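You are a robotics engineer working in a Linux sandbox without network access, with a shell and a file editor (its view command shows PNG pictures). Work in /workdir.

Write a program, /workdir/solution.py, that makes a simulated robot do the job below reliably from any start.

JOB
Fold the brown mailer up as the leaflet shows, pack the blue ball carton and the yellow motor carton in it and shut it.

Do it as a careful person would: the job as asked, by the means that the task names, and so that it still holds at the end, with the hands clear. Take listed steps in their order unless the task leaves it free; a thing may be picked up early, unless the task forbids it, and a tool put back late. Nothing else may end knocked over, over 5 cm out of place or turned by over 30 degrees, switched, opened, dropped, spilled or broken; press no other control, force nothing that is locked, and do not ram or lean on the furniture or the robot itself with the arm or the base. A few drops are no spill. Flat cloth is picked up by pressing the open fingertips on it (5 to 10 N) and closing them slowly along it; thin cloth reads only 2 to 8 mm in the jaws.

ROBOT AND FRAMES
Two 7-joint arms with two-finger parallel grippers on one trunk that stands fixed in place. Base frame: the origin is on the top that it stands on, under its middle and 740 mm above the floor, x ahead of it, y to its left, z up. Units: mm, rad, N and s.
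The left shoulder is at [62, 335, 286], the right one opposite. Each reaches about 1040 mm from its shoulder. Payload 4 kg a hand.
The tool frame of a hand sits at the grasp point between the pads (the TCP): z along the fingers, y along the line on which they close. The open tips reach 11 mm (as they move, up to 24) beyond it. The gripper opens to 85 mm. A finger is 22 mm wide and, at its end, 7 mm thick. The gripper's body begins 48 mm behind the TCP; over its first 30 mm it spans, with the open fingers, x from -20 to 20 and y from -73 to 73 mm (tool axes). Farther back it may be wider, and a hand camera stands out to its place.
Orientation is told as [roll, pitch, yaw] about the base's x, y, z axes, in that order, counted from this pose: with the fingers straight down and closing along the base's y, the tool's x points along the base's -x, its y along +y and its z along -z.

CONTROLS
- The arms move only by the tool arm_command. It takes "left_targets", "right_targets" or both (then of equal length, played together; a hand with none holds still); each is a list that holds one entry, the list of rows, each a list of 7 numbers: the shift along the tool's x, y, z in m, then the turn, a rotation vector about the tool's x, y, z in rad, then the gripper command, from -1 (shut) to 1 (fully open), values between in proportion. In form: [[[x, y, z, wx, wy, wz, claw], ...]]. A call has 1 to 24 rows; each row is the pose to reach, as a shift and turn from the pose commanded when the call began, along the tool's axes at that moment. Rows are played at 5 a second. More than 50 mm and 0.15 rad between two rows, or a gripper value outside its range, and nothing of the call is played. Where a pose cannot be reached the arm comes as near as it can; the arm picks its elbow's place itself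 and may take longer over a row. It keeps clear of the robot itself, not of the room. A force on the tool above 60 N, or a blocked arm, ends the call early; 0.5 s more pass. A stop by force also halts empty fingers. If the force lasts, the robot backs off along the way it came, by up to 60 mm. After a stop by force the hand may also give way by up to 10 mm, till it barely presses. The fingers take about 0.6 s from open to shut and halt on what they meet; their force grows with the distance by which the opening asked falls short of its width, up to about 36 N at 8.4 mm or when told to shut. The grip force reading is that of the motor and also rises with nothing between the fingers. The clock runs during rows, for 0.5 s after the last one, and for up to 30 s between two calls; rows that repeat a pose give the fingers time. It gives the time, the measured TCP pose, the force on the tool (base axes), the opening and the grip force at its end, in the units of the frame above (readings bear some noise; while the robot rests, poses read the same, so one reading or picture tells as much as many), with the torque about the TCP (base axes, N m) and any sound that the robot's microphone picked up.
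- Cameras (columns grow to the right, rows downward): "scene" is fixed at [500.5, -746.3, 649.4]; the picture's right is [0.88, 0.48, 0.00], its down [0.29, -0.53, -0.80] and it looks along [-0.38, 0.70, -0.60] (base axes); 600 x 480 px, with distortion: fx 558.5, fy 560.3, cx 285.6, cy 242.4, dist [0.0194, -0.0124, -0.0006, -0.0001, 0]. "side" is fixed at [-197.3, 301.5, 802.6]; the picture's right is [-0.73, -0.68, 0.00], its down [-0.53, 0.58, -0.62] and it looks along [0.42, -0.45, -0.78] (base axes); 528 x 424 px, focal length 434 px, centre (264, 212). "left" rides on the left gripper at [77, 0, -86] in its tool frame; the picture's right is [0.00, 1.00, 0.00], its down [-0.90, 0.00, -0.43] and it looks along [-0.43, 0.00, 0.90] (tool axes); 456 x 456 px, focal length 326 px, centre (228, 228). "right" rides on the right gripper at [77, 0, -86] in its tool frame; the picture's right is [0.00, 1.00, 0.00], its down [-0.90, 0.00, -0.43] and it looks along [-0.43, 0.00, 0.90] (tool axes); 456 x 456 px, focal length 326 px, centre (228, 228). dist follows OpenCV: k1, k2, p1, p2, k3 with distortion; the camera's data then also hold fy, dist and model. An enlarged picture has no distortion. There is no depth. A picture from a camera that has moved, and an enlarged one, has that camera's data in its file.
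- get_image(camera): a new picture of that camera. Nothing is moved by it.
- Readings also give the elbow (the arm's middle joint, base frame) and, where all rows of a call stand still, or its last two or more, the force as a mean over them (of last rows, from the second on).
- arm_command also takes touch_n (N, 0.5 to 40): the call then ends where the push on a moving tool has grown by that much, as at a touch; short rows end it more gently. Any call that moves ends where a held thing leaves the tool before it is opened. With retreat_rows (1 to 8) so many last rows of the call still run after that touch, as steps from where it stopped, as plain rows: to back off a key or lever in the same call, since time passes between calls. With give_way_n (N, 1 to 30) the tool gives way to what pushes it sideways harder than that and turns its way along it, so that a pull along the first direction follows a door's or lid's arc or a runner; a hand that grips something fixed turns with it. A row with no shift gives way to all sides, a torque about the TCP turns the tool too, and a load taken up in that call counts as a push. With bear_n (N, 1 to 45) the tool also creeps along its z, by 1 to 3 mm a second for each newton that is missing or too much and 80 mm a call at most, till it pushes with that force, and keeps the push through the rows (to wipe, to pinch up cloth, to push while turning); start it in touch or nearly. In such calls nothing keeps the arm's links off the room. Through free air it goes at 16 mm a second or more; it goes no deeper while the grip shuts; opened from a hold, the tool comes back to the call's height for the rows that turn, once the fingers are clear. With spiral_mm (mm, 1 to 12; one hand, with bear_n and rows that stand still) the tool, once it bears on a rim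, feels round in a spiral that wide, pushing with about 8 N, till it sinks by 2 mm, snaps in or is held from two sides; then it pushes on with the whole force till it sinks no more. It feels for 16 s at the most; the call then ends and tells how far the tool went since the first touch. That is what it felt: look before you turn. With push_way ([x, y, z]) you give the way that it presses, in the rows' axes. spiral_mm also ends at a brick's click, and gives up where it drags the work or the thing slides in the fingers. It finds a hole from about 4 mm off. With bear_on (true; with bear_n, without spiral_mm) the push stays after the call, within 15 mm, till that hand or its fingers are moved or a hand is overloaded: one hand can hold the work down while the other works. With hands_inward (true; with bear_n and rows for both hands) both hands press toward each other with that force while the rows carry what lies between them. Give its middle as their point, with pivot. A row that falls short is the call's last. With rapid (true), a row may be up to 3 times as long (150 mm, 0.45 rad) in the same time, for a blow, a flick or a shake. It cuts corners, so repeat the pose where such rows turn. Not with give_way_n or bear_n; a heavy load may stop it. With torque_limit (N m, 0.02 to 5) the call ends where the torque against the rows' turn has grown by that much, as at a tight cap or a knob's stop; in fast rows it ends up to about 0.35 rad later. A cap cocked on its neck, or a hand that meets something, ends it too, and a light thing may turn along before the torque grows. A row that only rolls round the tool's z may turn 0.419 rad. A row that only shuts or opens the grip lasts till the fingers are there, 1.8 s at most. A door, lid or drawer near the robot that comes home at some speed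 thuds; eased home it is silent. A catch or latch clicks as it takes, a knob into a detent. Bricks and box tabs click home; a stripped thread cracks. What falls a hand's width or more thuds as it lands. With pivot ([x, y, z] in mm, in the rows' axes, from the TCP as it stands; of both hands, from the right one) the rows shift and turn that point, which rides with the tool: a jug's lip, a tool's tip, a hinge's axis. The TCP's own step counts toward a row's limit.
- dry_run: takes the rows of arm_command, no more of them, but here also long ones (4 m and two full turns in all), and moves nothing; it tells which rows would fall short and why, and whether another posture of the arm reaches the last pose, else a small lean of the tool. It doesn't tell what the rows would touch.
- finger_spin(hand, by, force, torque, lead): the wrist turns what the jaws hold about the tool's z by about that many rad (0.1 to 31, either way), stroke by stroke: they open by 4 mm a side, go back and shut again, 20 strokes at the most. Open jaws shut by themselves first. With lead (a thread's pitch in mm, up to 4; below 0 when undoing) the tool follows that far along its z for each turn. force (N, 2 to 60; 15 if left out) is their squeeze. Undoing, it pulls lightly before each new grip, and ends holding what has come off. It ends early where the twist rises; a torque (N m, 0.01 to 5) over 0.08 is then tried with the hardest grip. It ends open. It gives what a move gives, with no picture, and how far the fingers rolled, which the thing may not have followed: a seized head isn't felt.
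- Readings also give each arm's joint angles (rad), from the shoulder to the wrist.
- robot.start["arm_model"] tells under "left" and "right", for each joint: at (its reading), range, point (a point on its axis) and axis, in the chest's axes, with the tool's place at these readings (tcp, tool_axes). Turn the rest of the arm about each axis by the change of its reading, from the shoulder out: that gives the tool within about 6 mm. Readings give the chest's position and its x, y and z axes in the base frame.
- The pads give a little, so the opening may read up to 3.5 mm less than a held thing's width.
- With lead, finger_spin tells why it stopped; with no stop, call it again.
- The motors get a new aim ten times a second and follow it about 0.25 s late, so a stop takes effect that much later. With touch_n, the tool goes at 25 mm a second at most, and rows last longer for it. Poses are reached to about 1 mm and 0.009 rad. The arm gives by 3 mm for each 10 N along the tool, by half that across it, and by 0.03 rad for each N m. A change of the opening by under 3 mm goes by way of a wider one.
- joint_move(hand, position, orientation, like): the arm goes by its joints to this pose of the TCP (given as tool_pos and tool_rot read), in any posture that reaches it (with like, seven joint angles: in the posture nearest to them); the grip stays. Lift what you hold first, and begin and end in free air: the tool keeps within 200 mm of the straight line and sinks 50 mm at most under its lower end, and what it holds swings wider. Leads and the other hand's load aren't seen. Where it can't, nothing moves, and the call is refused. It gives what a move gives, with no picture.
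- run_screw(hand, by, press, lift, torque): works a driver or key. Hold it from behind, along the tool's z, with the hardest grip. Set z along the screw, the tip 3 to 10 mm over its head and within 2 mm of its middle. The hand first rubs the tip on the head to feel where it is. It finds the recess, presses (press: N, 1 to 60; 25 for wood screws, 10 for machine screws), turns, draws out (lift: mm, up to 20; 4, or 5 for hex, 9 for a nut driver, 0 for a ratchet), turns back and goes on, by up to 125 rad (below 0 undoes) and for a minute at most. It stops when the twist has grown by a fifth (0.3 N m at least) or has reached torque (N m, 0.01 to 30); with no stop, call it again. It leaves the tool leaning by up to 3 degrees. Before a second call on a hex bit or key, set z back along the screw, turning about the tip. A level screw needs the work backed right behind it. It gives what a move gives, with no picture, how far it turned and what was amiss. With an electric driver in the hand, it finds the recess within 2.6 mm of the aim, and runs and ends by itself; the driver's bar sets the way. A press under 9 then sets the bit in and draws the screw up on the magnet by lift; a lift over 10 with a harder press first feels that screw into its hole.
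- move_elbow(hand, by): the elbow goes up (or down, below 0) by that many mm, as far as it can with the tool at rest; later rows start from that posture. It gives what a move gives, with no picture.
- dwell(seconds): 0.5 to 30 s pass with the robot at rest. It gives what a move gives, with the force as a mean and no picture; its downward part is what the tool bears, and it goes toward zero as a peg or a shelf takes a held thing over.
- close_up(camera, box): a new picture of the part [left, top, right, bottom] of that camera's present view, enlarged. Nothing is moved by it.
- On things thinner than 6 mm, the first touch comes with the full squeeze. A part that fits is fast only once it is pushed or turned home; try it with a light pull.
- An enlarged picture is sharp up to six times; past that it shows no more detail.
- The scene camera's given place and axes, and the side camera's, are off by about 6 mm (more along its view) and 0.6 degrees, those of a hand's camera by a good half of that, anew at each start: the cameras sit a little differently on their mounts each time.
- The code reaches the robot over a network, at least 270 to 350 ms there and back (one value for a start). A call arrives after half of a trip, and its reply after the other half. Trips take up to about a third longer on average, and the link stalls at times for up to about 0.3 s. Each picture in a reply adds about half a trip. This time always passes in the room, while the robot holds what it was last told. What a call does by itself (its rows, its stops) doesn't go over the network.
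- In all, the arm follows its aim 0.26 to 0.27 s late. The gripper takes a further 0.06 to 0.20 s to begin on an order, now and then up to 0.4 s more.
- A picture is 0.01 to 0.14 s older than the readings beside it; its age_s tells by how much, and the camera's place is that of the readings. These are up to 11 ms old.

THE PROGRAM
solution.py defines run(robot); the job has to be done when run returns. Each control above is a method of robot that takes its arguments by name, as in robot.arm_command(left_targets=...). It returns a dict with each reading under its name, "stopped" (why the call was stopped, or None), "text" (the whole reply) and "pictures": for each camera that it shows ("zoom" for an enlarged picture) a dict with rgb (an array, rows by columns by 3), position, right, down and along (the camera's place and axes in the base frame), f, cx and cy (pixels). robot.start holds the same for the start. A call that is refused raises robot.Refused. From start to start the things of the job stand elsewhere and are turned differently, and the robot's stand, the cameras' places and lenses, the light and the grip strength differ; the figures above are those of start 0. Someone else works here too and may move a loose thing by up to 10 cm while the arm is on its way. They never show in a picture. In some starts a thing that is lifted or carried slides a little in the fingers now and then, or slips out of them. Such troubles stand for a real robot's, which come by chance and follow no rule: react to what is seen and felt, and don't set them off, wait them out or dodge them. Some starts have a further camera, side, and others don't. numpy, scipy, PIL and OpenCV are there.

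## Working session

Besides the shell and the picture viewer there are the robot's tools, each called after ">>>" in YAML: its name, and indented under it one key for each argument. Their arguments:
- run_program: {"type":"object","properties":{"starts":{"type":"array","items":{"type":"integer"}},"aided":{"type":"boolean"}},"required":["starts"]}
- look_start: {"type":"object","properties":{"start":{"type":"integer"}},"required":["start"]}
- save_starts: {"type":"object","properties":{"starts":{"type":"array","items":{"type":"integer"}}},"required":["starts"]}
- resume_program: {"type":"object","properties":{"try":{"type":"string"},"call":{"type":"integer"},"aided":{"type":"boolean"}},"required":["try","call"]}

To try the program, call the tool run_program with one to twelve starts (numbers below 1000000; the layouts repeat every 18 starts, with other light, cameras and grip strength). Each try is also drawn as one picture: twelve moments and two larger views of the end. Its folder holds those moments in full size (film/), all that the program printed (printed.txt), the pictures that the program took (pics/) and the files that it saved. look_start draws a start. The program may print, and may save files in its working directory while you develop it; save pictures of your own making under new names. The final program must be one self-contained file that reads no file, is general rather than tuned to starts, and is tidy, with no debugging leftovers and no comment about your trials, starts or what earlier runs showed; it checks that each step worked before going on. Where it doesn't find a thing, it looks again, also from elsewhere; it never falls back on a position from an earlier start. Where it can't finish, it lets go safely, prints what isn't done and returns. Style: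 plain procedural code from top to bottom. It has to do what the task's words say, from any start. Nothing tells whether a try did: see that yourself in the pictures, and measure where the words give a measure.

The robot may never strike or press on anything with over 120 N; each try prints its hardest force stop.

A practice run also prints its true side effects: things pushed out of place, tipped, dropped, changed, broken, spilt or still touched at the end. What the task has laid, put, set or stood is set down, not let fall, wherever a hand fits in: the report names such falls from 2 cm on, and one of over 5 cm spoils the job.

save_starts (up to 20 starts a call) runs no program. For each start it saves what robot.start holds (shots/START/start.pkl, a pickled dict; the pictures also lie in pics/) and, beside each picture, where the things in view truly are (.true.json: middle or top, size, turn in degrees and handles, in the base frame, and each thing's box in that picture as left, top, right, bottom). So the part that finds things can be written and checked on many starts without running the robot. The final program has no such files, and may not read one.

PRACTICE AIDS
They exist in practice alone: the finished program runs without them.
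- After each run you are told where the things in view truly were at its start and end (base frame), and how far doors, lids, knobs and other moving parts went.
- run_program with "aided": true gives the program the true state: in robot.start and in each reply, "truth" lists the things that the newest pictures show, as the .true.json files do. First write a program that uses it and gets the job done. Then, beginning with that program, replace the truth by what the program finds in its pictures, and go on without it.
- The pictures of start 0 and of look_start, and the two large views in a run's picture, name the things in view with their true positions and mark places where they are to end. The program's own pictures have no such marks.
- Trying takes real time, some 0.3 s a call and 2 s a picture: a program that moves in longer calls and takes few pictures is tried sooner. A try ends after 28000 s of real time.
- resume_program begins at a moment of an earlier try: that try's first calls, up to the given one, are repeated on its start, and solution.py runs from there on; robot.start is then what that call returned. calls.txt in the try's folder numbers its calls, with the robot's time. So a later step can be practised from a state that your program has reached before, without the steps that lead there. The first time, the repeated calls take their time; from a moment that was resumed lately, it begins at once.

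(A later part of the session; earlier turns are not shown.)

View /workdir/runs/036_start8/film.png

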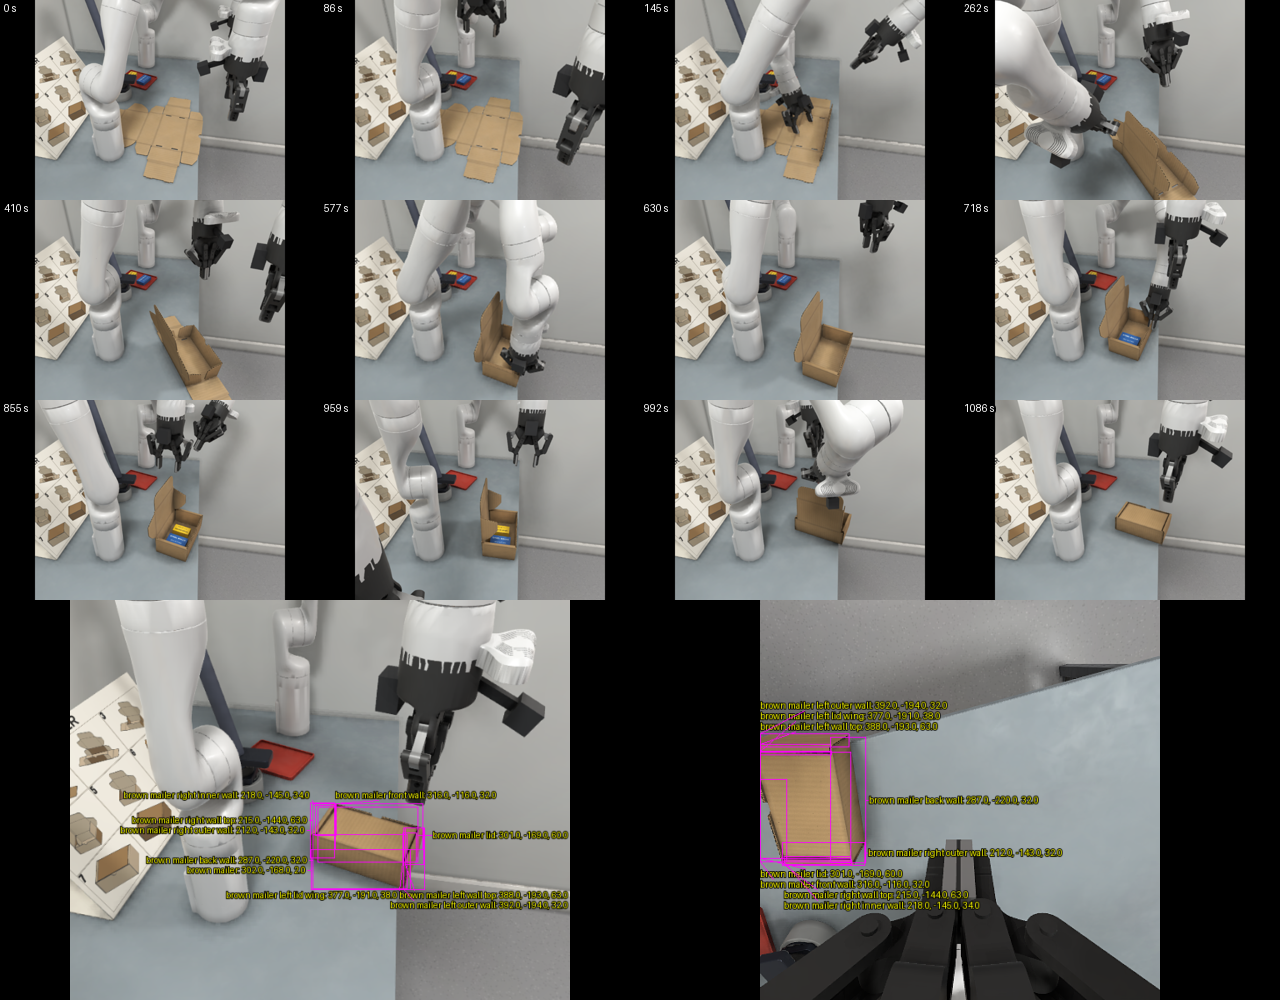

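```bash
cd /workdir; ls; wc -l src/*.py dev/*.py; cat src/a_base.py src/b_motion.py
```

```text
__pycache__
dev
pics
runs
shots
solution.py
src
start0
   201 src/a_base.py
   116 src/b_motion.py
   277 src/c_plan.py
   160 src/d1_views.py
   185 src/d2_fit.py
   155 src/d3_look.py
   169 src/e_hold.py
   302 src/f_steps.py
   134 src/g_pack.py
    67 src/h_run.py
    87 dev/aid.py
    21 dev/e1.py
    35 dev/e2.py
    18 dev/e3.py
    16 dev/e4.py
    17 dev/e5.py
    10 dev/e6.py
     7 dev/e7.py
     8 dev/e8.py
    10 dev/e9.py
     2 dev/ed.py
    30 dev/fake.py
    90 dev/geo.py
   143 dev/lib.py
     9 dev/mont.py
    10 dev/res.py
    86 dev/steps.py
    14 dev/t1.py
    14 dev/t2.py
    32 dev/t3.py
    32 dev/t4.py
    11 dev/truthlook.py
    23 dev/util.py
    30 dev/vl.py
     6 dev/x1.py
     9 dev/x2.py
  2536 total
"""Folds the brown mailer, packs the two cartons in it and shuts it.

Lengths are in mm, angles in degrees and forces in N unless a name says otherwise.
The mailer's own frame has u along its long walls, v towards the lid and z up.
A place is (x, y, yaw) of that frame on the bench; a pose is (position, axes, opening) of a hand.
"""
from itertools import product
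from types import SimpleNamespace

import cv2
import numpy as np
from scipy.spatial.transform import Rotation

U, V, Z = np.eye(3)
HANDS = ('left', 'right')
SIDE = {'left': 1, 'right': -1}
OTHER = {'left': 'right', 'right': 'left'}
DOWN = np.diag([-1.0, 1.0, -1.0])       # the tool's axes at zero roll, pitch and yaw
UPPER_ARM, FOREARM, HAND_LENGTH = 421.0, 314.4, 309.5
CORNER = np.array([-11.0, 0.0, 0.0])    # the fingertips' narrow edge, on the side away from the camera
CLEAR = 300.0                           # a hand at this height passes over everything on the bench
CARD = 3.0
CARTONS = {'blue': (72.0, 44.0, 17.0), 'yellow': (62.0, 36.0, 20.0)}
TRAY_FLOOR = 4.0

S = SimpleNamespace()                   # what is known of the robot, the room and the mailer


class Failed(Exception):
    """A step did not come out as it should."""


# ---------------------------------------------------------------- geometry

def vec(*values):
    return np.array(values, float)


def cos(deg):
    return np.cos(np.radians(deg))


def sin(deg):
    return np.sin(np.radians(deg))


def wrap(angle, half=180.0):
    return (angle + half) % (2 * half) - half


def dot(a, b):
    return np.einsum('...i,...i->...', a, b)


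def length(v):
    return np.sqrt(dot(v, v))


def unit(v):
    v = np.asarray(v, float)
    return v / np.maximum(length(v), 1e-9)[..., None]


def rot(axis, deg):
    return cv2.Rodrigues(unit(axis) * np.radians(deg))[0]


def heading(deg):
    return np.stack([cos(deg), sin(deg), 0 * cos(deg)], -1)


def bearing(v):
    return np.degrees(np.arctan2(v[..., 1], v[..., 0]))


def grid(*ranges):
    return np.stack(np.meshgrid(*ranges, indexing='ij'), -1).reshape(-1, len(ranges)).astype(float)


def axes(z, x):
    """Axes with this z, and with x as near to the one given as can be."""
    z = unit(z)
    x = unit(x - z * dot(x, z))
    return np.column_stack([x, np.cross(z, x), z])


def lean(deg, way, camera):
    """Axes of a hand that points down, its wrist leaning towards way and its camera facing camera."""
    return axes(-(cos(deg) * Z + sin(deg) * unit(way)), camera)


def tip_length(opening):
    """How far the fingertips reach beyond the grasp point."""
    return np.sqrt(57.5 ** 2 - (opening / 2 - 5.5) ** 2) - 33.2


def tips(point, R, opening=0.0, offset=(0, 0, 0)):
    """The pose that puts a spot of the fingertips, offset from their middle, at point."""
    return np.asarray(point, float) - R @ (vec(0, 0, tip_length(opening)) + offset), R, opening


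def shifted(pose, shift):
    return pose[0] + shift, pose[1], pose[2]


def opened(pose, opening):
    return pose[0], pose[1], opening


def above(pose):
    return shifted(pose, Z * max(0.0, CLEAR - pose[0][2]))


def frames(places):
    """Origins and axes of one place or of an array of places."""
    places = np.asarray(places, float)
    u, v = heading(places[..., 2]), heading(places[..., 2] + 90)
    return places * vec(1, 1, 0), np.stack([u, v, np.cross(u, v)], -1)


def placed(pose, place=None):
    """A pose in the mailer's frame, told in the base frame."""
    origin, M = frames(S.place if place is None else place)
    return origin + M @ pose[0], M @ pose[1], pose[2]


def spots(points, places):
    """Where points of a thing lie when it stands at these places."""
    origin, M = frames(places)
    return origin[..., None, :] + points @ np.swapaxes(M, -1, -2)


def apart(a, b):
    return length((a - b)[..., :2]) + 2 * np.abs(wrap((a - b)[..., 2]))


def unplaced(pose):
    origin, M = frames(S.place)
    return M.T @ (pose[0] - origin), M.T @ pose[1], pose[2]


# ---------------------------------------------------------------- the mailer

def rectangle(u0, u1, v0, v1):
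    return [(u0, v0), (u1, v0), (u1, v1), (u0, v1)]


def make_panels():
    """Each panel's parent, a point on its crease, the crease's direction and its outline on the flat blank."""
    panels = {
        'base': (None, (0, 0), (1, 0), rectangle(-93, 93, -54, 54)),
        'front': ('base', (0, -54), (-1, 0), rectangle(-90.2, 90.2, -114.5, -54)),
        'back': ('base', (0, 54), (1, 0), rectangle(-90.2, 90.2, 54, 115)),
        'lid': ('back', (0, 115), (1, 0), rectangle(-82.5, 82.5, 115, 219.3)),
        'flap': ('lid', (0, 219.3), (1, 0), [(-77.7, 219.3), (77.7, 219.3), (77.7, 254), (71, 268), (57, 274.3),
                                             (-57, 274.3), (-71, 268), (-77.7, 254)])}
    ear = [(90.2, 57), (136.5, 57), (139.7, 60), (139.7, 97), (114.5, 111), (90.2, 112.5)]
    wing = [(82.5, 117.5), (97, 122), (110, 130), (123, 145), (134, 162), (134, 194.5), (82.5, 212)]
    for s in (1, -1):
        for name, parent, crease, outline in (
                ('front ear', 'front', 90.2, [(u, -v) for u, v in ear]),
                ('back ear', 'back', 90.2, ear),
                ('outer', 'base', 93, rectangle(93, 154.3, -55.3, 55.3)),
                ('top', ('outer', s), 154.3, rectangle(154.3, 160.7, -51, 51)),
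                ('inner', ('top', s), 160.7, [(160.7, -51), (219.5, -48), (219.5, 48), (160.7, 51)]),
                ('front tab', ('inner', s), 219.5, rectangle(219.5, 222.5, -37.5, -19)),
                ('back tab', ('inner', s), 219.5, rectangle(219.5, 222.5, 19, 37.5)),
                ('wing', 'lid', 82.5, wing)):
            panels[name, s] = (parent, (s * crease, 0), (0, -s), [(s * u, v) for u, v in outline])
    return panels


PANELS = make_panels()


def panel_frames(folds):
    """The turn and shift that take each panel from the flat blank to where these folds put it."""
    result = {}
    for name, (parent, point, way, _) in PANELS.items():
        R, t = result.get(parent, (np.eye(3), np.zeros(3)))
        Q, crease = rot(vec(*way, 0), folds.get(name, 0.0)), vec(*point, CARD / 2)
        result[name] = R @ Q, t + R @ (crease - Q @ crease)
    return result


def mailer_points(folds):
    """Corners and edge middles of all panels, in the mailer's frame."""
    points = []
    for name, (R, t) in panel_frames(folds).items():
        corners = np.array([(u, v, CARD / 2) for u, v in PANELS[name][3]])
        if len(corners) == 4:
            corners = np.vstack([corners, (corners + np.roll(corners, 1, 0)) / 2])
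        points.extend(corners @ R.T + t)
    points = np.array(points)
    return points[np.unique(np.round(points / 20), axis=0, return_index=True)[1]]


def swung(crease, outward, deg, radius):
    """A point on the outer face of a panel that has been folded up by deg."""
    return crease + radius * (cos(deg) * outward + sin(deg) * Z) + CARD / 2 * (sin(deg) * outward - cos(deg) * Z)


# ---------------------------------------------------------------- moving the arms

def call(control, **arguments):
    reply = getattr(S.robot, control)(**arguments)
    S.readings.update(reply)
    S.clicks += sum(line.count('click') for line in reply['text'].split('\n') if line.startswith('heard'))
    return reply


def width(hand):
    return S.readings[hand + '_grip_width']


def measured(hand):
    R = Rotation.from_euler('xyz', S.readings[hand + '_tool_rot']).as_matrix() @ DOWN
    return np.array(S.readings[hand + '_tool_pos'], float), R, S.aim[hand][2]


def between(a, b, step, turn):
    """Evenly spaced poses after a up to b, at most step (mm) and turn (rad) apart."""
    spin = Rotation.from_matrix(a[1].T @ b[1]).as_rotvec()
    count = int(max(length(b[0] - a[0]) / step, length(spin) / turn)) + 1
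    return [(a[0] + (b[0] - a[0]) * t, a[1] @ Rotation.from_rotvec(spin * t).as_matrix(), a[2] + (b[2] - a[2]) * t)
            for t in np.arange(1, count + 1) / count]


def glide(hand, poses, step=45.0, turn=0.14, **options):
    """Moves a hand through poses in the base frame. Returns whether a touch ended the move."""
    rows = []
    for pose in poses:
        rows += between(rows[-1] if rows else S.aim[hand], pose, step, turn)
    while rows:
        part, (p, R, _) = rows[:24], S.aim[hand]
        targets = [[*map(float, R.T @ (q - p) / 1000), *map(float, Rotation.from_matrix(R.T @ Q).as_rotvec()),
                    float(np.clip(opening / 42.5 - 1, -1, 1))] for q, Q, opening in part]
        stopped = call('arm_command', **{hand + '_targets': [targets]}, **options)['stopped'] or ''
        S.aim[hand] = part[-1]
        now = measured(hand)
        astray = length(now[0] - part[-1][0]) > 22 or np.trace(now[1].T @ part[-1][1]) < 2.97
        if stopped or astray or 'bear_n' in options:
            S.aim[hand] = now
        if 'left the tool' in stopped and hand != S.carrier:
            rest = rows[min(int(np.argmin([length(row[0] - now[0]) for row in part])) + 1, len(rows) - 1):]
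            rows = between(now, rest[0], step, turn) + rest[1:]
        elif stopped and 'touch_n' in options and 'left the tool' not in stopped:
            return True
        elif stopped or (astray and 'bear_n' not in options):
            raise Failed(f'the {hand} hand did not get through' + (f' ({stopped})' if stopped else ''))
        else:
            rows = rows[24:]
    return False


def work(hand, poses, step=45.0, turn=0.14, **options):
    """Moves a hand through poses in the mailer's frame."""
    return glide(hand, [placed(pose) for pose in poses], step, turn, **options)


def press(hand, force, rows, shift=0.0, **options):
    """A hand that touches something presses straight down on it for so many rows, and then moves by shift."""
    poses = [S.aim[hand]] * rows + [shifted(S.aim[hand], shift)]
    glide(hand, poses, step=7, bear_n=force, push_way=(S.aim[hand][1].T @ -Z).tolist(), **options)


def set_grip(hand, opening):
    glide(hand, [opened(S.aim[hand], opening)])


def wait(seconds):
    call('dwell', seconds=seconds)


def rise(hand):
    """Takes a hand straight up until it is above everything on the bench."""
    if S.aim[hand][0][2] < CLEAR - 30:
        try:
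            glide(hand, [above(S.aim[hand])])
        except Failed:
            if measured(hand)[0][2] < CLEAR - 80:
                raise
        S.aim[hand] = measured(hand)


def swing_to(hand, pose, swivel):
    """Goes to a pose in free air by the joints, with the elbow swung as planned."""
    start = measured(hand)
    for stops in (1, 2, 4):
        try:
            for p, R, _ in between(start, pose, length(pose[0] - start[0]) / (stops - 0.5) + 1, np.inf):
                like = np.clip(posture(hand, p, R, swivel)[0], -3.05, 3.05)
                reply = call('joint_move', hand=hand, position=p.tolist(), like=like.tolist(),
                             orientation=Rotation.from_matrix(R @ DOWN).as_euler('xyz').tolist())
                S.aim[hand] = start = measured(hand)
                if reply['stopped']:
                    raise Failed(f'the {hand} arm was stopped on its way ({reply["stopped"]})')
            return
        except S.robot.Refused:
            continue
    glide(hand, [opened(pose, S.aim[hand][2])])


def travel(hand, pose, swivel=0.0):
    """Goes up, over everything and straight down to a pose in the base frame."""
    rise(hand)
    swing_to(hand, above(pose), swivel)
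    if pose[0][2] < CLEAR or abs(pose[2] - S.aim[hand][2]) > 1:
        glide(hand, [opened(S.aim[hand], pose[2]), pose, pose])


def raise_elbow(hand):
    """Undoes the elbow's drift to one side."""
    p, R, _ = measured(hand)
    if np.abs(S.readings[hand + '_elbow'] - posture(hand, p, R, 0.0)[1]).max() > 70:
        call('move_elbow', hand=hand, by=100)
```

```bash
cd /workdir; cat src/c_plan.py
```

```text
# ---------------------------------------------------------------- choosing where and how to work

def shoulder(hand):
    return vec(60, 330 * SIDE[hand], 286)


def posture(hand, p, R, swivel):
    """Joint angles (rad), elbow and wrist for arrays of poses; swivel swings the elbow outward."""
    g, along = SIDE[hand], R[..., 2]
    wrist = p - HAND_LENGTH * along
    span = length(wrist - shoulder(hand))[..., None]
    line = (wrist - shoulder(hand)) / span
    top = unit(Z - line * line[..., 2:])
    part = np.clip((UPPER_ARM ** 2 - FOREARM ** 2 + span ** 2) / (2 * span), -420, 420)
    out = top * cos(swivel) + g * np.cross(top, line) * sin(swivel)
    elbow = shoulder(hand) + line * part + out * np.sqrt(UPPER_ARM ** 2 - part ** 2)
    upper, fore = unit(elbow - shoulder(hand)), unit(wrist - elbow)
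    forward = np.where(dot(upper[..., :2], line[..., :2]) < 0, -1, 1)
    q1 = np.arctan2(upper[..., 1] * forward, upper[..., 0] * forward)
    level, hinge = heading(np.degrees(q1) + 90), unit(np.cross(upper, fore))
    q3 = np.arctan2(-dot(hinge, np.cross(level, upper)), dot(hinge, level))
    below = np.cross(hinge, fore)
    bend = np.where(dot(along, below) < 0, -1, 1)
    q5 = np.arctan2(dot(along, hinge) * bend, dot(along, below) * bend)
    carried = below - (dot(below, along) / (1.0001 + dot(fore, along)))[..., None] * (fore + along)
    twist = np.arctan2(-dot(R[..., 0], np.cross(along, carried)), -dot(R[..., 0], carried))
    joints = [-g * q1, forward * np.arccos(upper[..., 2]), g * q3, np.arccos(np.clip(dot(upper, fore), -1, 1)),
              g * q5, bend * np.arccos(np.clip(dot(along, fore), -1, 1)), g * (twist - q5)]
    return np.stack(joints, -1), elbow, wrist


LINK_RADII = vec(60, 65, 55, 55, 55, 50, 50, 45, 35, 20)


def arm_points(hand, p, R, elbow, wrist):
    """Middles of the balls, with LINK_RADII, that stand for an arm from its upper part to its fingertips."""
    along = R[..., 2]
    return np.stack([(shoulder(hand) + elbow) / 2, elbow, (2 * elbow + wrist) / 3, (elbow + 2 * wrist) / 3, wrist,
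                     p - 230 * along, p - 150 * along, p - 75 * along, p - 100 * along + 70 * R[..., 0],
                     p + 5 * along], -2)


def arm_now(hand):
    p, R, _ = measured(hand)
    return arm_points(hand, p, R, np.array(S.readings[hand + '_elbow'], float), p - HAND_LENGTH * R[..., 2])


def make_block(points, height):
    """An upright block of this height round these points: its sides' outward ways and offsets, and its height."""
    corners = cv2.approxPolyDP(cv2.convexHull(points[:, :2].astype(np.float32)), 8, True)[:, 0]
    ways = heading(np.r_[bearing(np.roll(corners, -1, 0) - corners) - 90, 0, 90, 180, 270])
    return ways, (points @ ways.T).max(0), height


def block_distance(points, ways, offsets, height):
    return np.maximum((points @ ways.T - offsets).max(-1), points[..., 2] - height)


def edge_distance(points, edges):
    """How far points lie within some of the bench's edges, each given as its outward way and its offset."""
    return np.min([offset - points @ way for way, offset in edges], 0)


def post_distance(points, x, y, radius, height):
    return np.maximum(np.hypot(points[..., 0] - x, points[..., 1] - y) - radius, points[..., 2] - height)


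def arm_room(hand, points):
    """The least gap between an arm and the room, the mast and the other arm's foot."""
    gaps = [post_distance(points, 0, 0, vec(25, 40, 45, 40, 30, 25, 25, 25, 25, 25), 2000),
            post_distance(points, 0, 0, 65, 90),
            post_distance(points, 60, -330 * SIDE[hand], 70, 360)]
    gaps += [block_distance(points, *block) for block in S.blocks.values()]
    gaps.append(edge_distance(points, S.walls) - vec(-200, 90, 50, 20, 10, 10, 10, 10, 10, 10))
    own = post_distance(points[..., 5:, :], 60, 330 * SIDE[hand], 60, 350) - LINK_RADII[5:]
    return np.minimum((np.min(gaps, 0) - LINK_RADII).min(-1), own.min(-1))


def arms_gap(a, b, count=10):
    """The least gap between the first count balls of two arms; a and b are arrays of (..., poses, balls, 3)."""
    a, b = a[..., :, None, :count, None, :], b[..., None, :, None, :count, :]
    return (length(a - b) - LINK_RADII[:count, None] - LINK_RADII[:count]).min((-1, -2, -3, -4))


def ease(hand, p, R, swivels=(0, -20, 20)):
    """How far (about in mm) an arm stays from its limits along each of several paths, given as (paths, poses, ...).

    Returns that margin, the swivel that gives it and the arm's balls."""
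    best = None
    for swivel in swivels:
        q, elbow, wrist = posture(hand, p, R, swivel)
        span, points = length(wrist - shoulder(hand)), arm_points(hand, p, R, elbow, wrist)
        twist = np.unwrap(q[..., 4] + q[..., 6], axis=-1)
        roll = np.abs(twist - q[..., 4] * np.minimum(1, np.abs(q[..., 5]) / 0.5))
        margin = np.min([span - 252, 730 - span, (2.02 - np.abs(q[..., 5])) * 250, (2.95 - roll) * 100,
                         (3.0 - np.abs(q[..., 0])) * 100, arm_room(hand, points)], 0).min(-1)
        margin = np.minimum(margin, 45) - 0.2 * abs(swivel)
        if best is None:
            best = margin, np.full(margin.shape, float(swivel)), points
        better = margin > best[0]
        best = (np.where(better, margin, best[0]), np.where(better, swivel, best[1]),
                np.where(better[:, None, None, None], points, best[2]))
    return best


def ease_at(hand, poses, places, **options):
    """The same for a path in the mailer's frame at each of several places."""
    origin, M = frames(places)
    p, R = np.array([pose[0] for pose in poses]), np.array([pose[1] for pose in poses])
    return ease(hand, origin[:, None] + p @ M.transpose(0, 2, 1), M[:, None] @ R, **options)


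def ease_of(hand, paths, **options):
    """The same for several paths of one length in the base frame."""
    return ease(hand, np.array([[pose[0] for pose in path] for path in paths]),
                np.array([[pose[1] for pose in path] for path in paths]), **options)


def points_room(points, places):
    """The least gap round these points of the mailer at these places. What lies flat slides under the robot's feet."""
    every = spots(points, places)
    standing = every[..., points[:, 2] > 6, :]
    gaps = [(edge_distance(every, S.walls) - 10).min(-1)]
    gaps += [(block_distance(every, *block) - 5).min(-1) for block in S.blocks.values()]
    if standing.size:
        gaps += [post_distance(standing, *post).min(-1)
                 for post in ((0, 0, 65, 300), (60, 330, 55, 300), (60, -330, 55, 300))]
    return np.min(gaps, 0)


def mailer_room(places):
    return points_room(mailer_points(S.folds), places)


def swept(*changes):
    """The points that the mailer passes through as its folds change in these ways."""
    now = mailer_points(S.folds)
    points = np.vstack([mailer_points({**S.folds, **change}) for change in changes])
    return points[length(points[:, None] - now).min(1) > 3]


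def support(points, places):
    """How far these points of the mailer lie within the bench."""
    return edge_distance(spots(np.array(points, float), places), S.edges).min(-1)


def weight_centre():
    centres, areas = [], []
    for name, (R, t) in panel_frames(S.folds).items():
        outline = np.array(PANELS[name][3], np.float32)
        centres.append(R @ vec(*outline.mean(0), 0) + t)
        areas.append(cv2.contourArea(outline))
    return np.average(centres, 0, areas)


def safe(places):
    """Those of the places at which the mailer stands safely as it is folded now."""
    return places[(support([weight_centre(), np.zeros(3)], places) > 30) & (mailer_room(places) > 10)]


def stations(spacing, turn):
    return safe(grid(range(-150, 561, spacing), range(-560, 561, spacing), range(-180, 180, turn)))


def effort(places):
    """What it costs to bring the mailer to these places, in the units of a margin. The flat blank has no handle."""
    change = length((places - S.place)[..., :2]) / 40 + np.abs(wrap(places[..., 2] - S.place[2])) / 25
    return change * (1 if folded('front') else 8) + 10 * (change > 0)


def sample(path, count=5):
    """A few poses that stand for a path and for the way down to it."""
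    return [above(path[0])] + [path[i] for i in np.unique(np.linspace(0, len(path) - 1, count).round().astype(int))]


def way_of(side=0, on_bench=((0, 0, 0),), moving=np.zeros((1, 3)), workers=HANDS, **parts):
    """A way to do a step: for each of its parts, the paths to pick from. The holder does those named hold.

    The points on_bench need the bench under them, and the moving ones need room."""
    return SimpleNamespace(side=side, on_bench=on_bench, moving=moving, workers=workers, parts=parts)


def choose(ways, places):
    """Ranks the ways of doing a step together with the hands and the places for it, the best first."""
    plans = []
    for way, worker in ((way, worker) for way in ways for worker in way.workers):
        hands = {name: OTHER[worker] if name.startswith('hold') else worker for name in way.parts}
        margin = np.minimum(np.minimum(support(way.on_bench, places), points_room(way.moving, places) - 10) + 15, 45)
        for name, paths in way.parts.items():
            live = margin >= min(-10, margin.max())
            margin[live] = np.minimum(margin[live], np.max(
                [screen(hands[name], sample(path), places[live]) for path in paths.values()], 0))
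        for k in np.argsort(effort(places) - np.minimum(margin, 35))[:12]:
            plans.append(detailed(way, hands, places[k], margin[k]))
    return sorted(plans, key=lambda plan: -plan.score)


def detailed(way, hands, place, margin):
    """Picks the path and the elbow's swivel for each part of a way at one place."""
    plan = SimpleNamespace(way=way, side=way.side, place=place, hand=hands, key={}, path={}, swivel={}, balls={})
    for name in sorted(way.parts, key=lambda name: name.startswith('hold')):
        others = [balls[1:] for part, balls in plan.balls.items() if hands[part] != hands[name]]
        options = []
        for key, path in way.parts[name].items():
            (room,), (swivel,), (balls,) = ease_at(hands[name], sample(path, 9), [place])
            room = min([room] + [arms_gap(balls[1:], other, 7) + 15 for other in others])
            options.append((min(room, 30) + 10 * ((hands[name], key) == (S.holder, S.grip)), room, key, swivel, balls))
        _, room, plan.key[name], plan.swivel[name], plan.balls[name] = max(options, key=lambda option: option[0])
        plan.path[name] = way.parts[name][plan.key[name]]
        margin = min(margin, room)
    plan.margin, plan.score = margin, min(margin, 35) - effort(place)
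    return plan


def screen(hand, poses, places):
    """The margin of a path at many places, worked out in full only where the wrist is within reach."""
    span = length(spots(np.array([p - HAND_LENGTH * R[:, 2] for p, R, _ in poses]), places) - shoulder(hand))
    margin = np.minimum(span - 252, 730 - span).min(-1)
    near = margin > -10
    if near.any():
        margin[near] = ease_at(hand, poses, places[near])[0]
    return margin


def route(hand, grip, start, goal, vias, room):
    """The margin, the places and the swivel of the best way to take a thing from start to goal by this grip.

    It goes straight or by one of the vias; room tells the margins of the thing itself at arrays of places."""
    best = -np.inf, None, 0.0
    for straight in (True, False):
        options = []
        for extra in (0, -360, 360):
            end = vec(goal[0], goal[1], start[2] + wrap(goal[2] - start[2]) + extra)
            if abs(end[2] - start[2]) < 300:
                middle = (start + end) / 2
                for via in [middle] if straight else vias:
                    via = vec(via[0], via[1], middle[2] + wrap(via[2] - middle[2]))
                    options.append(np.vstack([np.linspace(start, via, 8), np.linspace(via, end, 8)[1:]]))
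        options = np.array(options)
        cost = length(np.diff(options, axis=1) * vec(1, 1, 2)).sum(-1) / 60
        keep = np.argsort(cost)[:600]
        options, cost = options[keep], cost[keep]
        origin, M = frames(options)
        margin, swivel, _ = ease(hand, origin + M @ grip[0], M @ grip[1], swivels=(0, -20, 20, -45, 45))
        gaps = room(options)
        margin = np.minimum(margin, (gaps[:, 1:] + np.maximum(0, 10 - gaps[:, :1])).min(-1) + 5)
        i = np.argmax(np.minimum(margin, 25) - cost)
        if margin[i] > best[0]:
            best = margin[i], options[i], swivel[i]
        if best[0] > 15:
            break
    return best


def park(hand, avoid):
    """Takes an idle hand to where it is clear of the other arm's balls in avoid."""
    if S.aim[hand][0][2] > CLEAR - 30 and arms_gap(arm_now(hand)[None], avoid) > 90:
        return
    poses = []
    for turn in range(-30, 91, 15):
        way = heading(SIDE[hand] * turn)
        for radius, height, tilt in ((300, 340, 0), (420, 340, 0), (480, 480, 35), (480, 800, 80)):
            p = shoulder(hand) * vec(1, 1, 0) + way * radius + Z * height
            poses.append((p, lean(tilt, -way, way + Z), S.aim[hand][2]))
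    margin, swivel, balls = ease_of(hand, [[pose] for pose in poses])
    margin = np.minimum(margin, np.minimum(arms_gap(balls, avoid) - 60, 40))
    i = np.argmax(margin - np.array([length(pose[0] - S.aim[hand][0]) for pose in poses]) / 40)
    travel(hand, poses[i], swivel[i])



def stand_clear():
    """Takes both hands away from the mailer."""
    column = spots(np.linspace(400 * Z, 100 * Z, len(LINK_RADII)), S.place)
    for hand in HANDS:
        park(hand, np.array([column, arm_now(OTHER[hand])]))
```

```bash
cd /workdir; cat src/d1_views.py src/d2_fit.py
```

```text
# ---------------------------------------------------------------- cameras

EYE = vec(77, 0, -86)                   # a hand's camera in the tool frame
EYE_AXES = np.column_stack([V, vec(-0.902, 0, -0.431), vec(-0.431, 0, 0.902)])
MOUNT_LEEWAY = vec(5, 5, 5, 0.5, 0.5, 0.5, 2, 2)
FIXTURES = np.array([(0, 0, z, 24) for z in range(80, 1100, 30)] + [(0, 0, 25, 55), (35, 0, 65, 45), (-45, 0, 65, 45)]
                    + [(60, 330 * s, z, 58) for s in (1, -1) for z in range(20, 340, 40)], float)


def arm_balls(hand):
    """Middles and radii of balls that cover an arm, and of those that cover its fingers."""
    p, R, _ = measured(hand)
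    chain = np.column_stack([arm_now(hand), LINK_RADII + 4])
    chain = np.vstack([2 * chain[0] - chain[1], chain])
    fingers = [[*(p + R @ vec(0, s * (width(hand) / 2 + out), back)), radius] for s in (1, -1)
               for back, out, radius in ((10, 4, 14), (-8, 7, 16), (-26, 12, 20), (-48, 8, 26))]
    return np.vstack([np.linspace(chain[i], chain[i + 1], 4)[:3] for i in range(8)] + [chain[8:10]]), np.array(fingers)


def view_of(name, picture):
    """A picture with its camera's data and the balls that hide things from it.

    Its tint holds the logarithms of red over green and of green over blue, which shade leaves unchanged."""
    balls = [FIXTURES]
    for hand in HANDS:
        arm, fingers = arm_balls(hand)
        balls += [arm[:16] if hand == name else arm, fingers]
    light = np.log(cv2.GaussianBlur(picture['rgb'].astype(np.float32), (0, 0), 0.7) + 4)
    return SimpleNamespace(
        name=name, rgb=picture['rgb'], tint=light[..., :2] - light[..., 1:] - S.casts[name],
        eye=np.array(picture['position'], float),
        R=np.column_stack([picture['right'], picture['down'], picture['along']]),
        focal=vec(picture['f'], picture.get('fy', picture['f'])), centre=vec(picture['cx'], picture['cy']),
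        dist=np.array(picture.get('dist', np.zeros(5)), float), balls=np.vstack(balls))


def balance(views):
    """Takes one camera's colour cast out of its pictures, so that their coolest greys have no tint."""
    tints = np.vstack([cv2.blur(view.tint, (7, 7))[view.rgb.min(-1) > 45][::9] for view in views])
    cast = np.median(tints[np.argsort(tints.sum(-1))[len(tints) // 10:len(tints) // 3]], 0)
    S.casts[views[0].name] += cast
    for view in views:
        view.tint -= cast


def take_view(name):
    return view_of(name, call('get_image', camera=name)['pictures'][name])


def pixels(view, points, mount=None):
    """Where points appear in a picture. A mount holds the errors of a camera's seat and of its arm's readings."""
    shift, turn, offset = np.split(S.mounts[view.name] if mount is None else mount, (3, 6))
    ahead = (points + vec(*offset, 0) - view.eye) @ (view.R @ rot(turn, length(turn))) + shift
    xy = ahead[..., :2] / np.maximum(ahead[..., 2:], 1)
    r2, (k1, k2, p1, p2, k3) = np.minimum(dot(xy, xy), 1.5)[..., None], view.dist
    xy = xy * (1 + r2 * (k1 + r2 * (k2 + r2 * k3)) + 2 * (xy @ vec(p2, p1))[..., None]) + r2 * vec(p2, p1)
    return xy * view.focal + view.centre - 0.5


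def framed(view, at):
    return ((at > 1) & (at < vec(*view.rgb.shape[1::-1]) - 2)).all(-1)


def hidden(eye, points, balls):
    """Which points lie behind one of the balls."""
    to_balls = balls[:, :3] - eye
    nearest = unit(points - eye) @ to_balls.T
    along = np.clip(nearest, 0, length(points - eye)[..., None])
    return (dot(to_balls, to_balls) - 2 * along * nearest + along ** 2 < balls[:, 3] ** 2).any(-1)


def seen(view, points):
    return framed(view, pixels(view, points)) & ~hidden(view.eye, points, view.balls)


def read(image, at):
    """An image's values at these pixels."""
    column, row = np.moveaxis(np.clip(at.round(), 0, vec(*image.shape[1::-1]) - 1).astype(int), -1, 0)
    return image[row, column]


def coloured(tint, kind):
    """Which tints are those of the mailer, of a carton or of the tray."""
    red, green = tint[..., 0], tint[..., 1]
    if kind == 'mailer':
        return (red > 0.08) & (red < 0.38) & (green > 0.15) & (green < 0.55) & (red + green > 0.3)
    if kind == 'blue':
        return (red < -0.2) & (green < -0.2)
    if kind == 'yellow':
        return (green > 0.65) & (red < 0.45) & (red > 0)
    return (red > 0.5) & (green < 0.4)


def strength(tint, kind):
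    """A measure that falls steadily from the colour of a thing to the colours round it."""
    red, green = tint[..., 0], tint[..., 1]
    if kind == 'mailer':
        return np.clip(red + green, -0.1, 0.65)
    return np.clip(-red - green, -0.6, 0.9) if kind == 'blue' else np.clip(green - red / 2, -0.2, 0.9)


def share_seen(hand, pose, points):
    """The share of these points that a hand's camera would see from a pose."""
    eye = pose[0] + pose[1] @ EYE
    x, y, z = ((points - eye) @ pose[1] @ EYE_AXES).T
    in_picture = (np.abs(x) < 0.66 * z) & (y > -0.66 * z) & (y < 0.3 * z)
    return np.mean(in_picture & ~hidden(eye, points, np.vstack([FIXTURES, *arm_balls(OTHER[hand])])))


def gap_to_other(hand, balls):
    """The least gap between an arm along each of several paths and the other arm as it stands."""
    return arms_gap(balls, arm_now(OTHER[hand])[None])


def go_and_see(points, earlier=()):
    """Takes a free hand to where it sees these points from a new side. Returns its picture in a list."""
    options, target = [], points.mean(0) * vec(1, 1, 0)
    for hand in (hand for hand in HANDS if hand != S.holder):
        poses = []
        for distance, turn, top in product((60, 160, 260), range(0, 360, 20), (1, -1)):
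            way = heading(turn)
            R = lean(np.degrees(np.arctan2(distance, 400)) - 14 * top, way, top * way)
            poses.append((target + way * distance + Z * 400 - R @ EYE, R, S.aim[hand][2]))
        margin, swivel, balls = ease_of(hand, [[pose] for pose in poses])
        for i in np.flatnonzero((margin > 15) & (gap_to_other(hand, balls) > 40)):
            p, R, _ = poses[i]
            novelty = min([length(p + R @ EYE - view.eye) for view in earlier] + [250]) / 250
            way = length(p - S.aim[hand][0]) / 2000 + (3 - np.trace(R.T @ S.aim[hand][1])) / 30
            options.append((share_seen(hand, poses[i], points) * novelty - way, hand, poses[i], swivel[i]))
    for _, hand, pose, swivel in sorted(options, key=lambda option: -option[0])[:3]:
        try:
            rise(hand)
            swing_to(hand, pose, swivel)
            return [take_view(hand)]
        except Failed:
            continue
    return []


def pan(hand):
    """Pictures all round from one spot near the flat blank, taken as the upright hand rolls."""
    middle = spots(weight_centre()[None], S.place)[0]
    points = middle + grid(range(-400, 401, 40), range(-400, 401, 40), [380])
    points = points[(length((points - shoulder(hand))[:, :2]) > 300) & (length(points[:, :2]) > 180)]
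    paths = [[(p, lean(0, U, heading(bearing(p - shoulder(hand)) + turn)), 85.0) for turn in range(-150, 151, 60)]
             for p in points]
    margin, swivel, balls = ease_of(hand, paths, swivels=(0, -20))
    margin = np.minimum(margin, gap_to_other(hand, balls) - 30)
    best = np.argmax(np.minimum(margin, 15) - length((points - middle)[:, :2]) / 100)
    path = min(paths[best], paths[best][::-1], key=lambda path: -np.trace(path[0][1].T @ S.aim[hand][1]))
    rise(hand)
    swing_to(hand, path[0], swivel[best])
    views = []
    for pose in path:
        glide(hand, [pose, pose, pose], turn=0.14)
        views.append(take_view(hand))
    balance(views)
    return views


# ---------------------------------------------------------------- matching shapes to pictures

def make_solid(outline, height):
    """The bounding planes of an upright prism, and points along its edges with the edges' directions."""
    corners = np.array([(u, v, 0.0) for u, v in outline])
    sides = np.roll(corners, -1, 0) - corners
    normals = unit(np.cross(sides, Z))
    normals *= np.sign(dot(normals, corners - corners.mean(0)))[:, None]
    points, ways = [], []
    for corner, side in zip(corners, sides):
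        count = int(round(length(side) / 10))
        for k, z in product(range(count), (0, height)):
            points.append(corner + side * (k + 0.5) / count + z * Z)
            ways.append(unit(side))
    return SimpleNamespace(normals=np.vstack([normals, Z, -Z]), offsets=np.r_[dot(normals, corners), height, 0],
                           points=np.array(points), ways=np.array(ways))


def block_solid(long, wide, high):
    return {'whole': make_solid(rectangle(-long / 2, long / 2, -wide / 2, wide / 2), high)}


SHAPES = {'mailer': {name: make_solid(panel[3], CARD) for name, panel in PANELS.items()},
          **{name: block_solid(*size) for name, size in CARTONS.items()}}


def posed(kind, place, folds):
    """A thing's solids, each with its turn and shift in the base frame."""
    origin, M = frames(place)
    parts = panel_frames(folds) if kind == 'mailer' else {'whole': (np.eye(3), CARD * Z)}
    return [(SHAPES[kind][name], M @ R, origin + M @ t) for name, (R, t) in parts.items()]


def edge_points(solids):
    return np.vstack([solid.points @ R.T + t for solid, R, t in solids])


def covered(eye, points, solids, depth=np.inf):
    """Which rays from the eye through the points meet a solid, within depth times the point's distance."""
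    met = np.zeros(len(points), bool)
    for solid, R, t in solids:
        normals = solid.normals @ R.T
        rate = normals @ (points - eye).T + 1e-9
        crossing = (solid.offsets + normals @ (t - eye))[:, None] / rate
        met |= np.where(rate < 0, crossing, 0).max(0) < np.where(rate > 0, crossing, depth).min(0).clip(None, depth)
    return met


def silhouette(eye, solids):
    """The numbers of the edge points that lie on a thing's outline as seen from the eye, and their outward ways."""
    points = edge_points(solids)
    across = unit(np.cross(points - eye, np.vstack([solid.ways @ R.T for solid, R, _ in solids])))
    numbers, outward = np.tile(np.arange(len(points)), 2), np.vstack([across, -across])
    for offset in (0.2, 3.5, 7, -4):
        keep = covered(eye, points[numbers] + offset * outward, solids) == (offset < 0)
        numbers, outward = numbers[keep], outward[keep]
    return numbers, outward


def outline_in(view, kind, solids):
    """The same for the part of the outline that a picture shows, with the points themselves."""
    numbers, outward = silhouette(view.eye, solids)
    points = edge_points(solids)[numbers]
    keep = seen(view, points + 4 * outward) & seen(view, points - 4 * outward)
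    if kind != 'mailer':
        keep &= ~covered(view.eye, points + 2 * outward + Z, posed('mailer', S.place, S.folds), 0.99)
    return numbers[keep], outward[keep], points[keep]


def agreement(views, kind, place, folds):
    """How many points of a thing's outline the pictures bear out, and how many they show in all."""
    solids, good, count = posed(kind, place, folds), 0, 0
    for view in views:
        _, outward, points = outline_in(view, kind, solids)
        gap = np.maximum(3.5, 2.5 * length(points - view.eye) / view.focal[0])[:, None] * outward
        inside, outside = (coloured(read(view.tint, pixels(view, points + s * gap)), kind) for s in (-1, 1))
        good, count = good + np.sum(inside & ~outside), count + len(points)
    return good, count


def rank(views, kind, places, folds, slack):
    """These places for a thing, sorted by how well its outline, give or take slack, suits the pictures."""
    score, middle = np.zeros(len(places)), places.mean(0)
    origin, M = frames(middle)
    solids = posed(kind, np.zeros(3), folds)
    for view in views:
        numbers, outward = silhouette(M.T @ (view.eye - origin) if any(folds.values()) else 2000 * Z, solids)
        pick = np.linspace(0, len(numbers) - 1, 60).astype(int)
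        points, outward = edge_points(solids)[numbers[pick]], outward[pick]
        mask = np.pad(coloured(view.tint, kind)[1:-1, 1:-1], 1).astype(np.int8)
        for part in np.array_split(np.arange(len(places)), 1 + len(places) // 4000):
            inside, outside = (pixels(view, spots(points + s * slack * outward, places[part])) for s in (-1, 1))
            score[part] += ((read(mask, inside) - read(mask, outside)) * framed(view, outside)).sum(-1)
    return places[np.argsort(-score)]


def find_edges(view, kind, solids, reach):
    """Looks across each point of the outline, reach mm either way, for the step in colour.

    Returns the points' numbers, the pixels of the steps and the vectors that turn a miss in pixels into mm."""
    numbers, outward, points = outline_in(view, kind, solids)
    if not len(numbers):
        return numbers, np.zeros((0, 2)), np.zeros((0, 2))
    at = pixels(view, points)
    across = pixels(view, points + outward) - at
    along = unit(pixels(view, points + np.cross(outward, unit(points - view.eye))) - at)
    across -= along * dot(across, along)[:, None]
    span = np.maximum(reach * length(across), 2.5)
    offsets = np.arange(-int(span.max()) - 4, int(span.max()) + 4.1, 0.5)
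    line = (at[:, None] + offsets[:, None] * unit(across)[:, None]).astype(np.float32)
    tint = cv2.remap(view.tint, line, None, cv2.INTER_LINEAR, borderMode=cv2.BORDER_REPLICATE)
    level = strength(tint, kind)
    step = cv2.filter2D(level, -1, np.float32([[1, 2, 2, 2, 1, 0, -1, -2, -2, -2, -1]]) / 8)
    valid = coloured(np.roll(tint, 5, 1), kind) & ~coloured(np.roll(tint, -5, 1), kind)
    merit = np.where(valid & (np.abs(offsets) <= span[:, None]), step * (1 - 0.3 * np.abs(offsets) / span[:, None]), 0)
    best = merit.argmax(1)
    weights = np.maximum(step, 1e-6) ** 3 * (np.abs(offsets - offsets[best][:, None]) <= 2)
    found = at + (weights @ offsets / weights.sum(1))[:, None] * unit(across)
    keep = merit.max(1) > 0.08
    return numbers[keep], found[keep], (across / dot(across, across)[:, None])[keep]


def fit(views, kind, place, folds, leeway, reaches, cameras=()):
    """Adjusts a thing's place, the folds named in leeway and the mounts of these cameras to the pictures."""
    def unpack(x):
        mounts = dict(zip(cameras, x[3 + len(leeway):].reshape(-1, len(MOUNT_LEEWAY))))
        return x[:3], {**folds, **dict(zip(leeway, x[3:]))}, {**S.mounts, **mounts}

    def misses(x):
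        at, angles, mounts = unpack(x)
        points = edge_points(posed(kind, at, angles))
        return np.concatenate([dot(pixels(view, points[numbers], mounts[view.name]) - found, scale)
                               for view, (numbers, found, scale) in zip(views, edges)])

    x = np.concatenate([place, [folds.get(name, 0.0) for name in leeway]] + [S.mounts[name] for name in cameras])
    prior = np.r_[x[:3 + len(leeway)], np.zeros(len(MOUNT_LEEWAY) * len(cameras))]
    stiffness = np.concatenate([[20, 20, 8], list(leeway.values())] + [MOUNT_LEEWAY] * len(cameras)) ** -2.0
    for reach in reaches:
        solids = posed(kind, *unpack(x)[:2])
        edges = [find_edges(view, kind, solids, reach) for view in views]
        trust = np.concatenate([np.full(len(edge[0]), 0.5 if view.name in HANDS else 0.05)
                                for view, edge in zip(views, edges)])
        miss, change = misses(x), np.zeros(len(x))
        slopes = np.column_stack([misses(x + 0.05 * unit_step) - miss for unit_step in np.eye(len(x))]) / 0.05
        for scale in np.geomspace(reach, max(1.0, reach / 5), 8):
            weights = trust / (1 + ((miss + slopes @ change) / scale) ** 2) ** 2
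            normal = slopes.T @ (weights[:, None] * slopes) + np.diag(stiffness)
            change = -np.linalg.solve(normal, slopes.T @ (weights * miss) + stiffness * (x - prior))
        x = x + change
        place, folds, S.mounts = unpack(x)
    good, count = agreement(views, kind, place, folds)
    doubt = np.sqrt(np.diag(np.linalg.inv(normal)))
    return SimpleNamespace(place=place, folds=folds, good=good, count=count, share=good / (count + 5),
                           doubt=length(doubt[:3] * vec(1, 1, 2)), fold_doubt=dict(zip(leeway, doubt[3:])))


def best_fit(views, kind, ranked, folds, leeway, reaches):
    """Fits a thing from the first few distinct places of a ranking and keeps the best result."""
    results = []
    while len(ranked) and len(results) < 4:
        results.append(fit(views, kind, ranked[0], folds, leeway, reaches))
        ranked = ranked[apart(ranked, ranked[0]) > 45]
    return max(results, key=lambda result: 1.5 * result.good - 0.5 * result.count, default=None)


def cells_of(views, kind, spacing, height):
    """The points of a level grid at which most pictures show the colour of a thing."""
    cells = grid(range(-600, 901, spacing), range(-900, 901, spacing), [height])
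    votes = np.zeros(len(cells))
    for view in views:
        at = pixels(view, cells)
        votes += framed(view, at) * coloured(read(view.tint, at), kind)
    return cells[votes >= max(1, votes.max() / 2)]


def search(views, kind):
    """Looks for the flat blank or a carton anywhere on the bench."""
    spacing, height, turns, slack = (24, 3, range(-180, 180, 8), 18) if kind == 'mailer' else (8, 14, range(0, 180, 15), 7)
    cells = cells_of(views, kind, spacing, height)
    if not len(cells):
        return None
    places = np.vstack([cells * vec(1, 1, 0) + turn * Z for turn in turns])
    return best_fit(views, kind, rank(views, kind, places, {}, slack), {}, {}, (1.5 * slack, slack, 6, 4))
```

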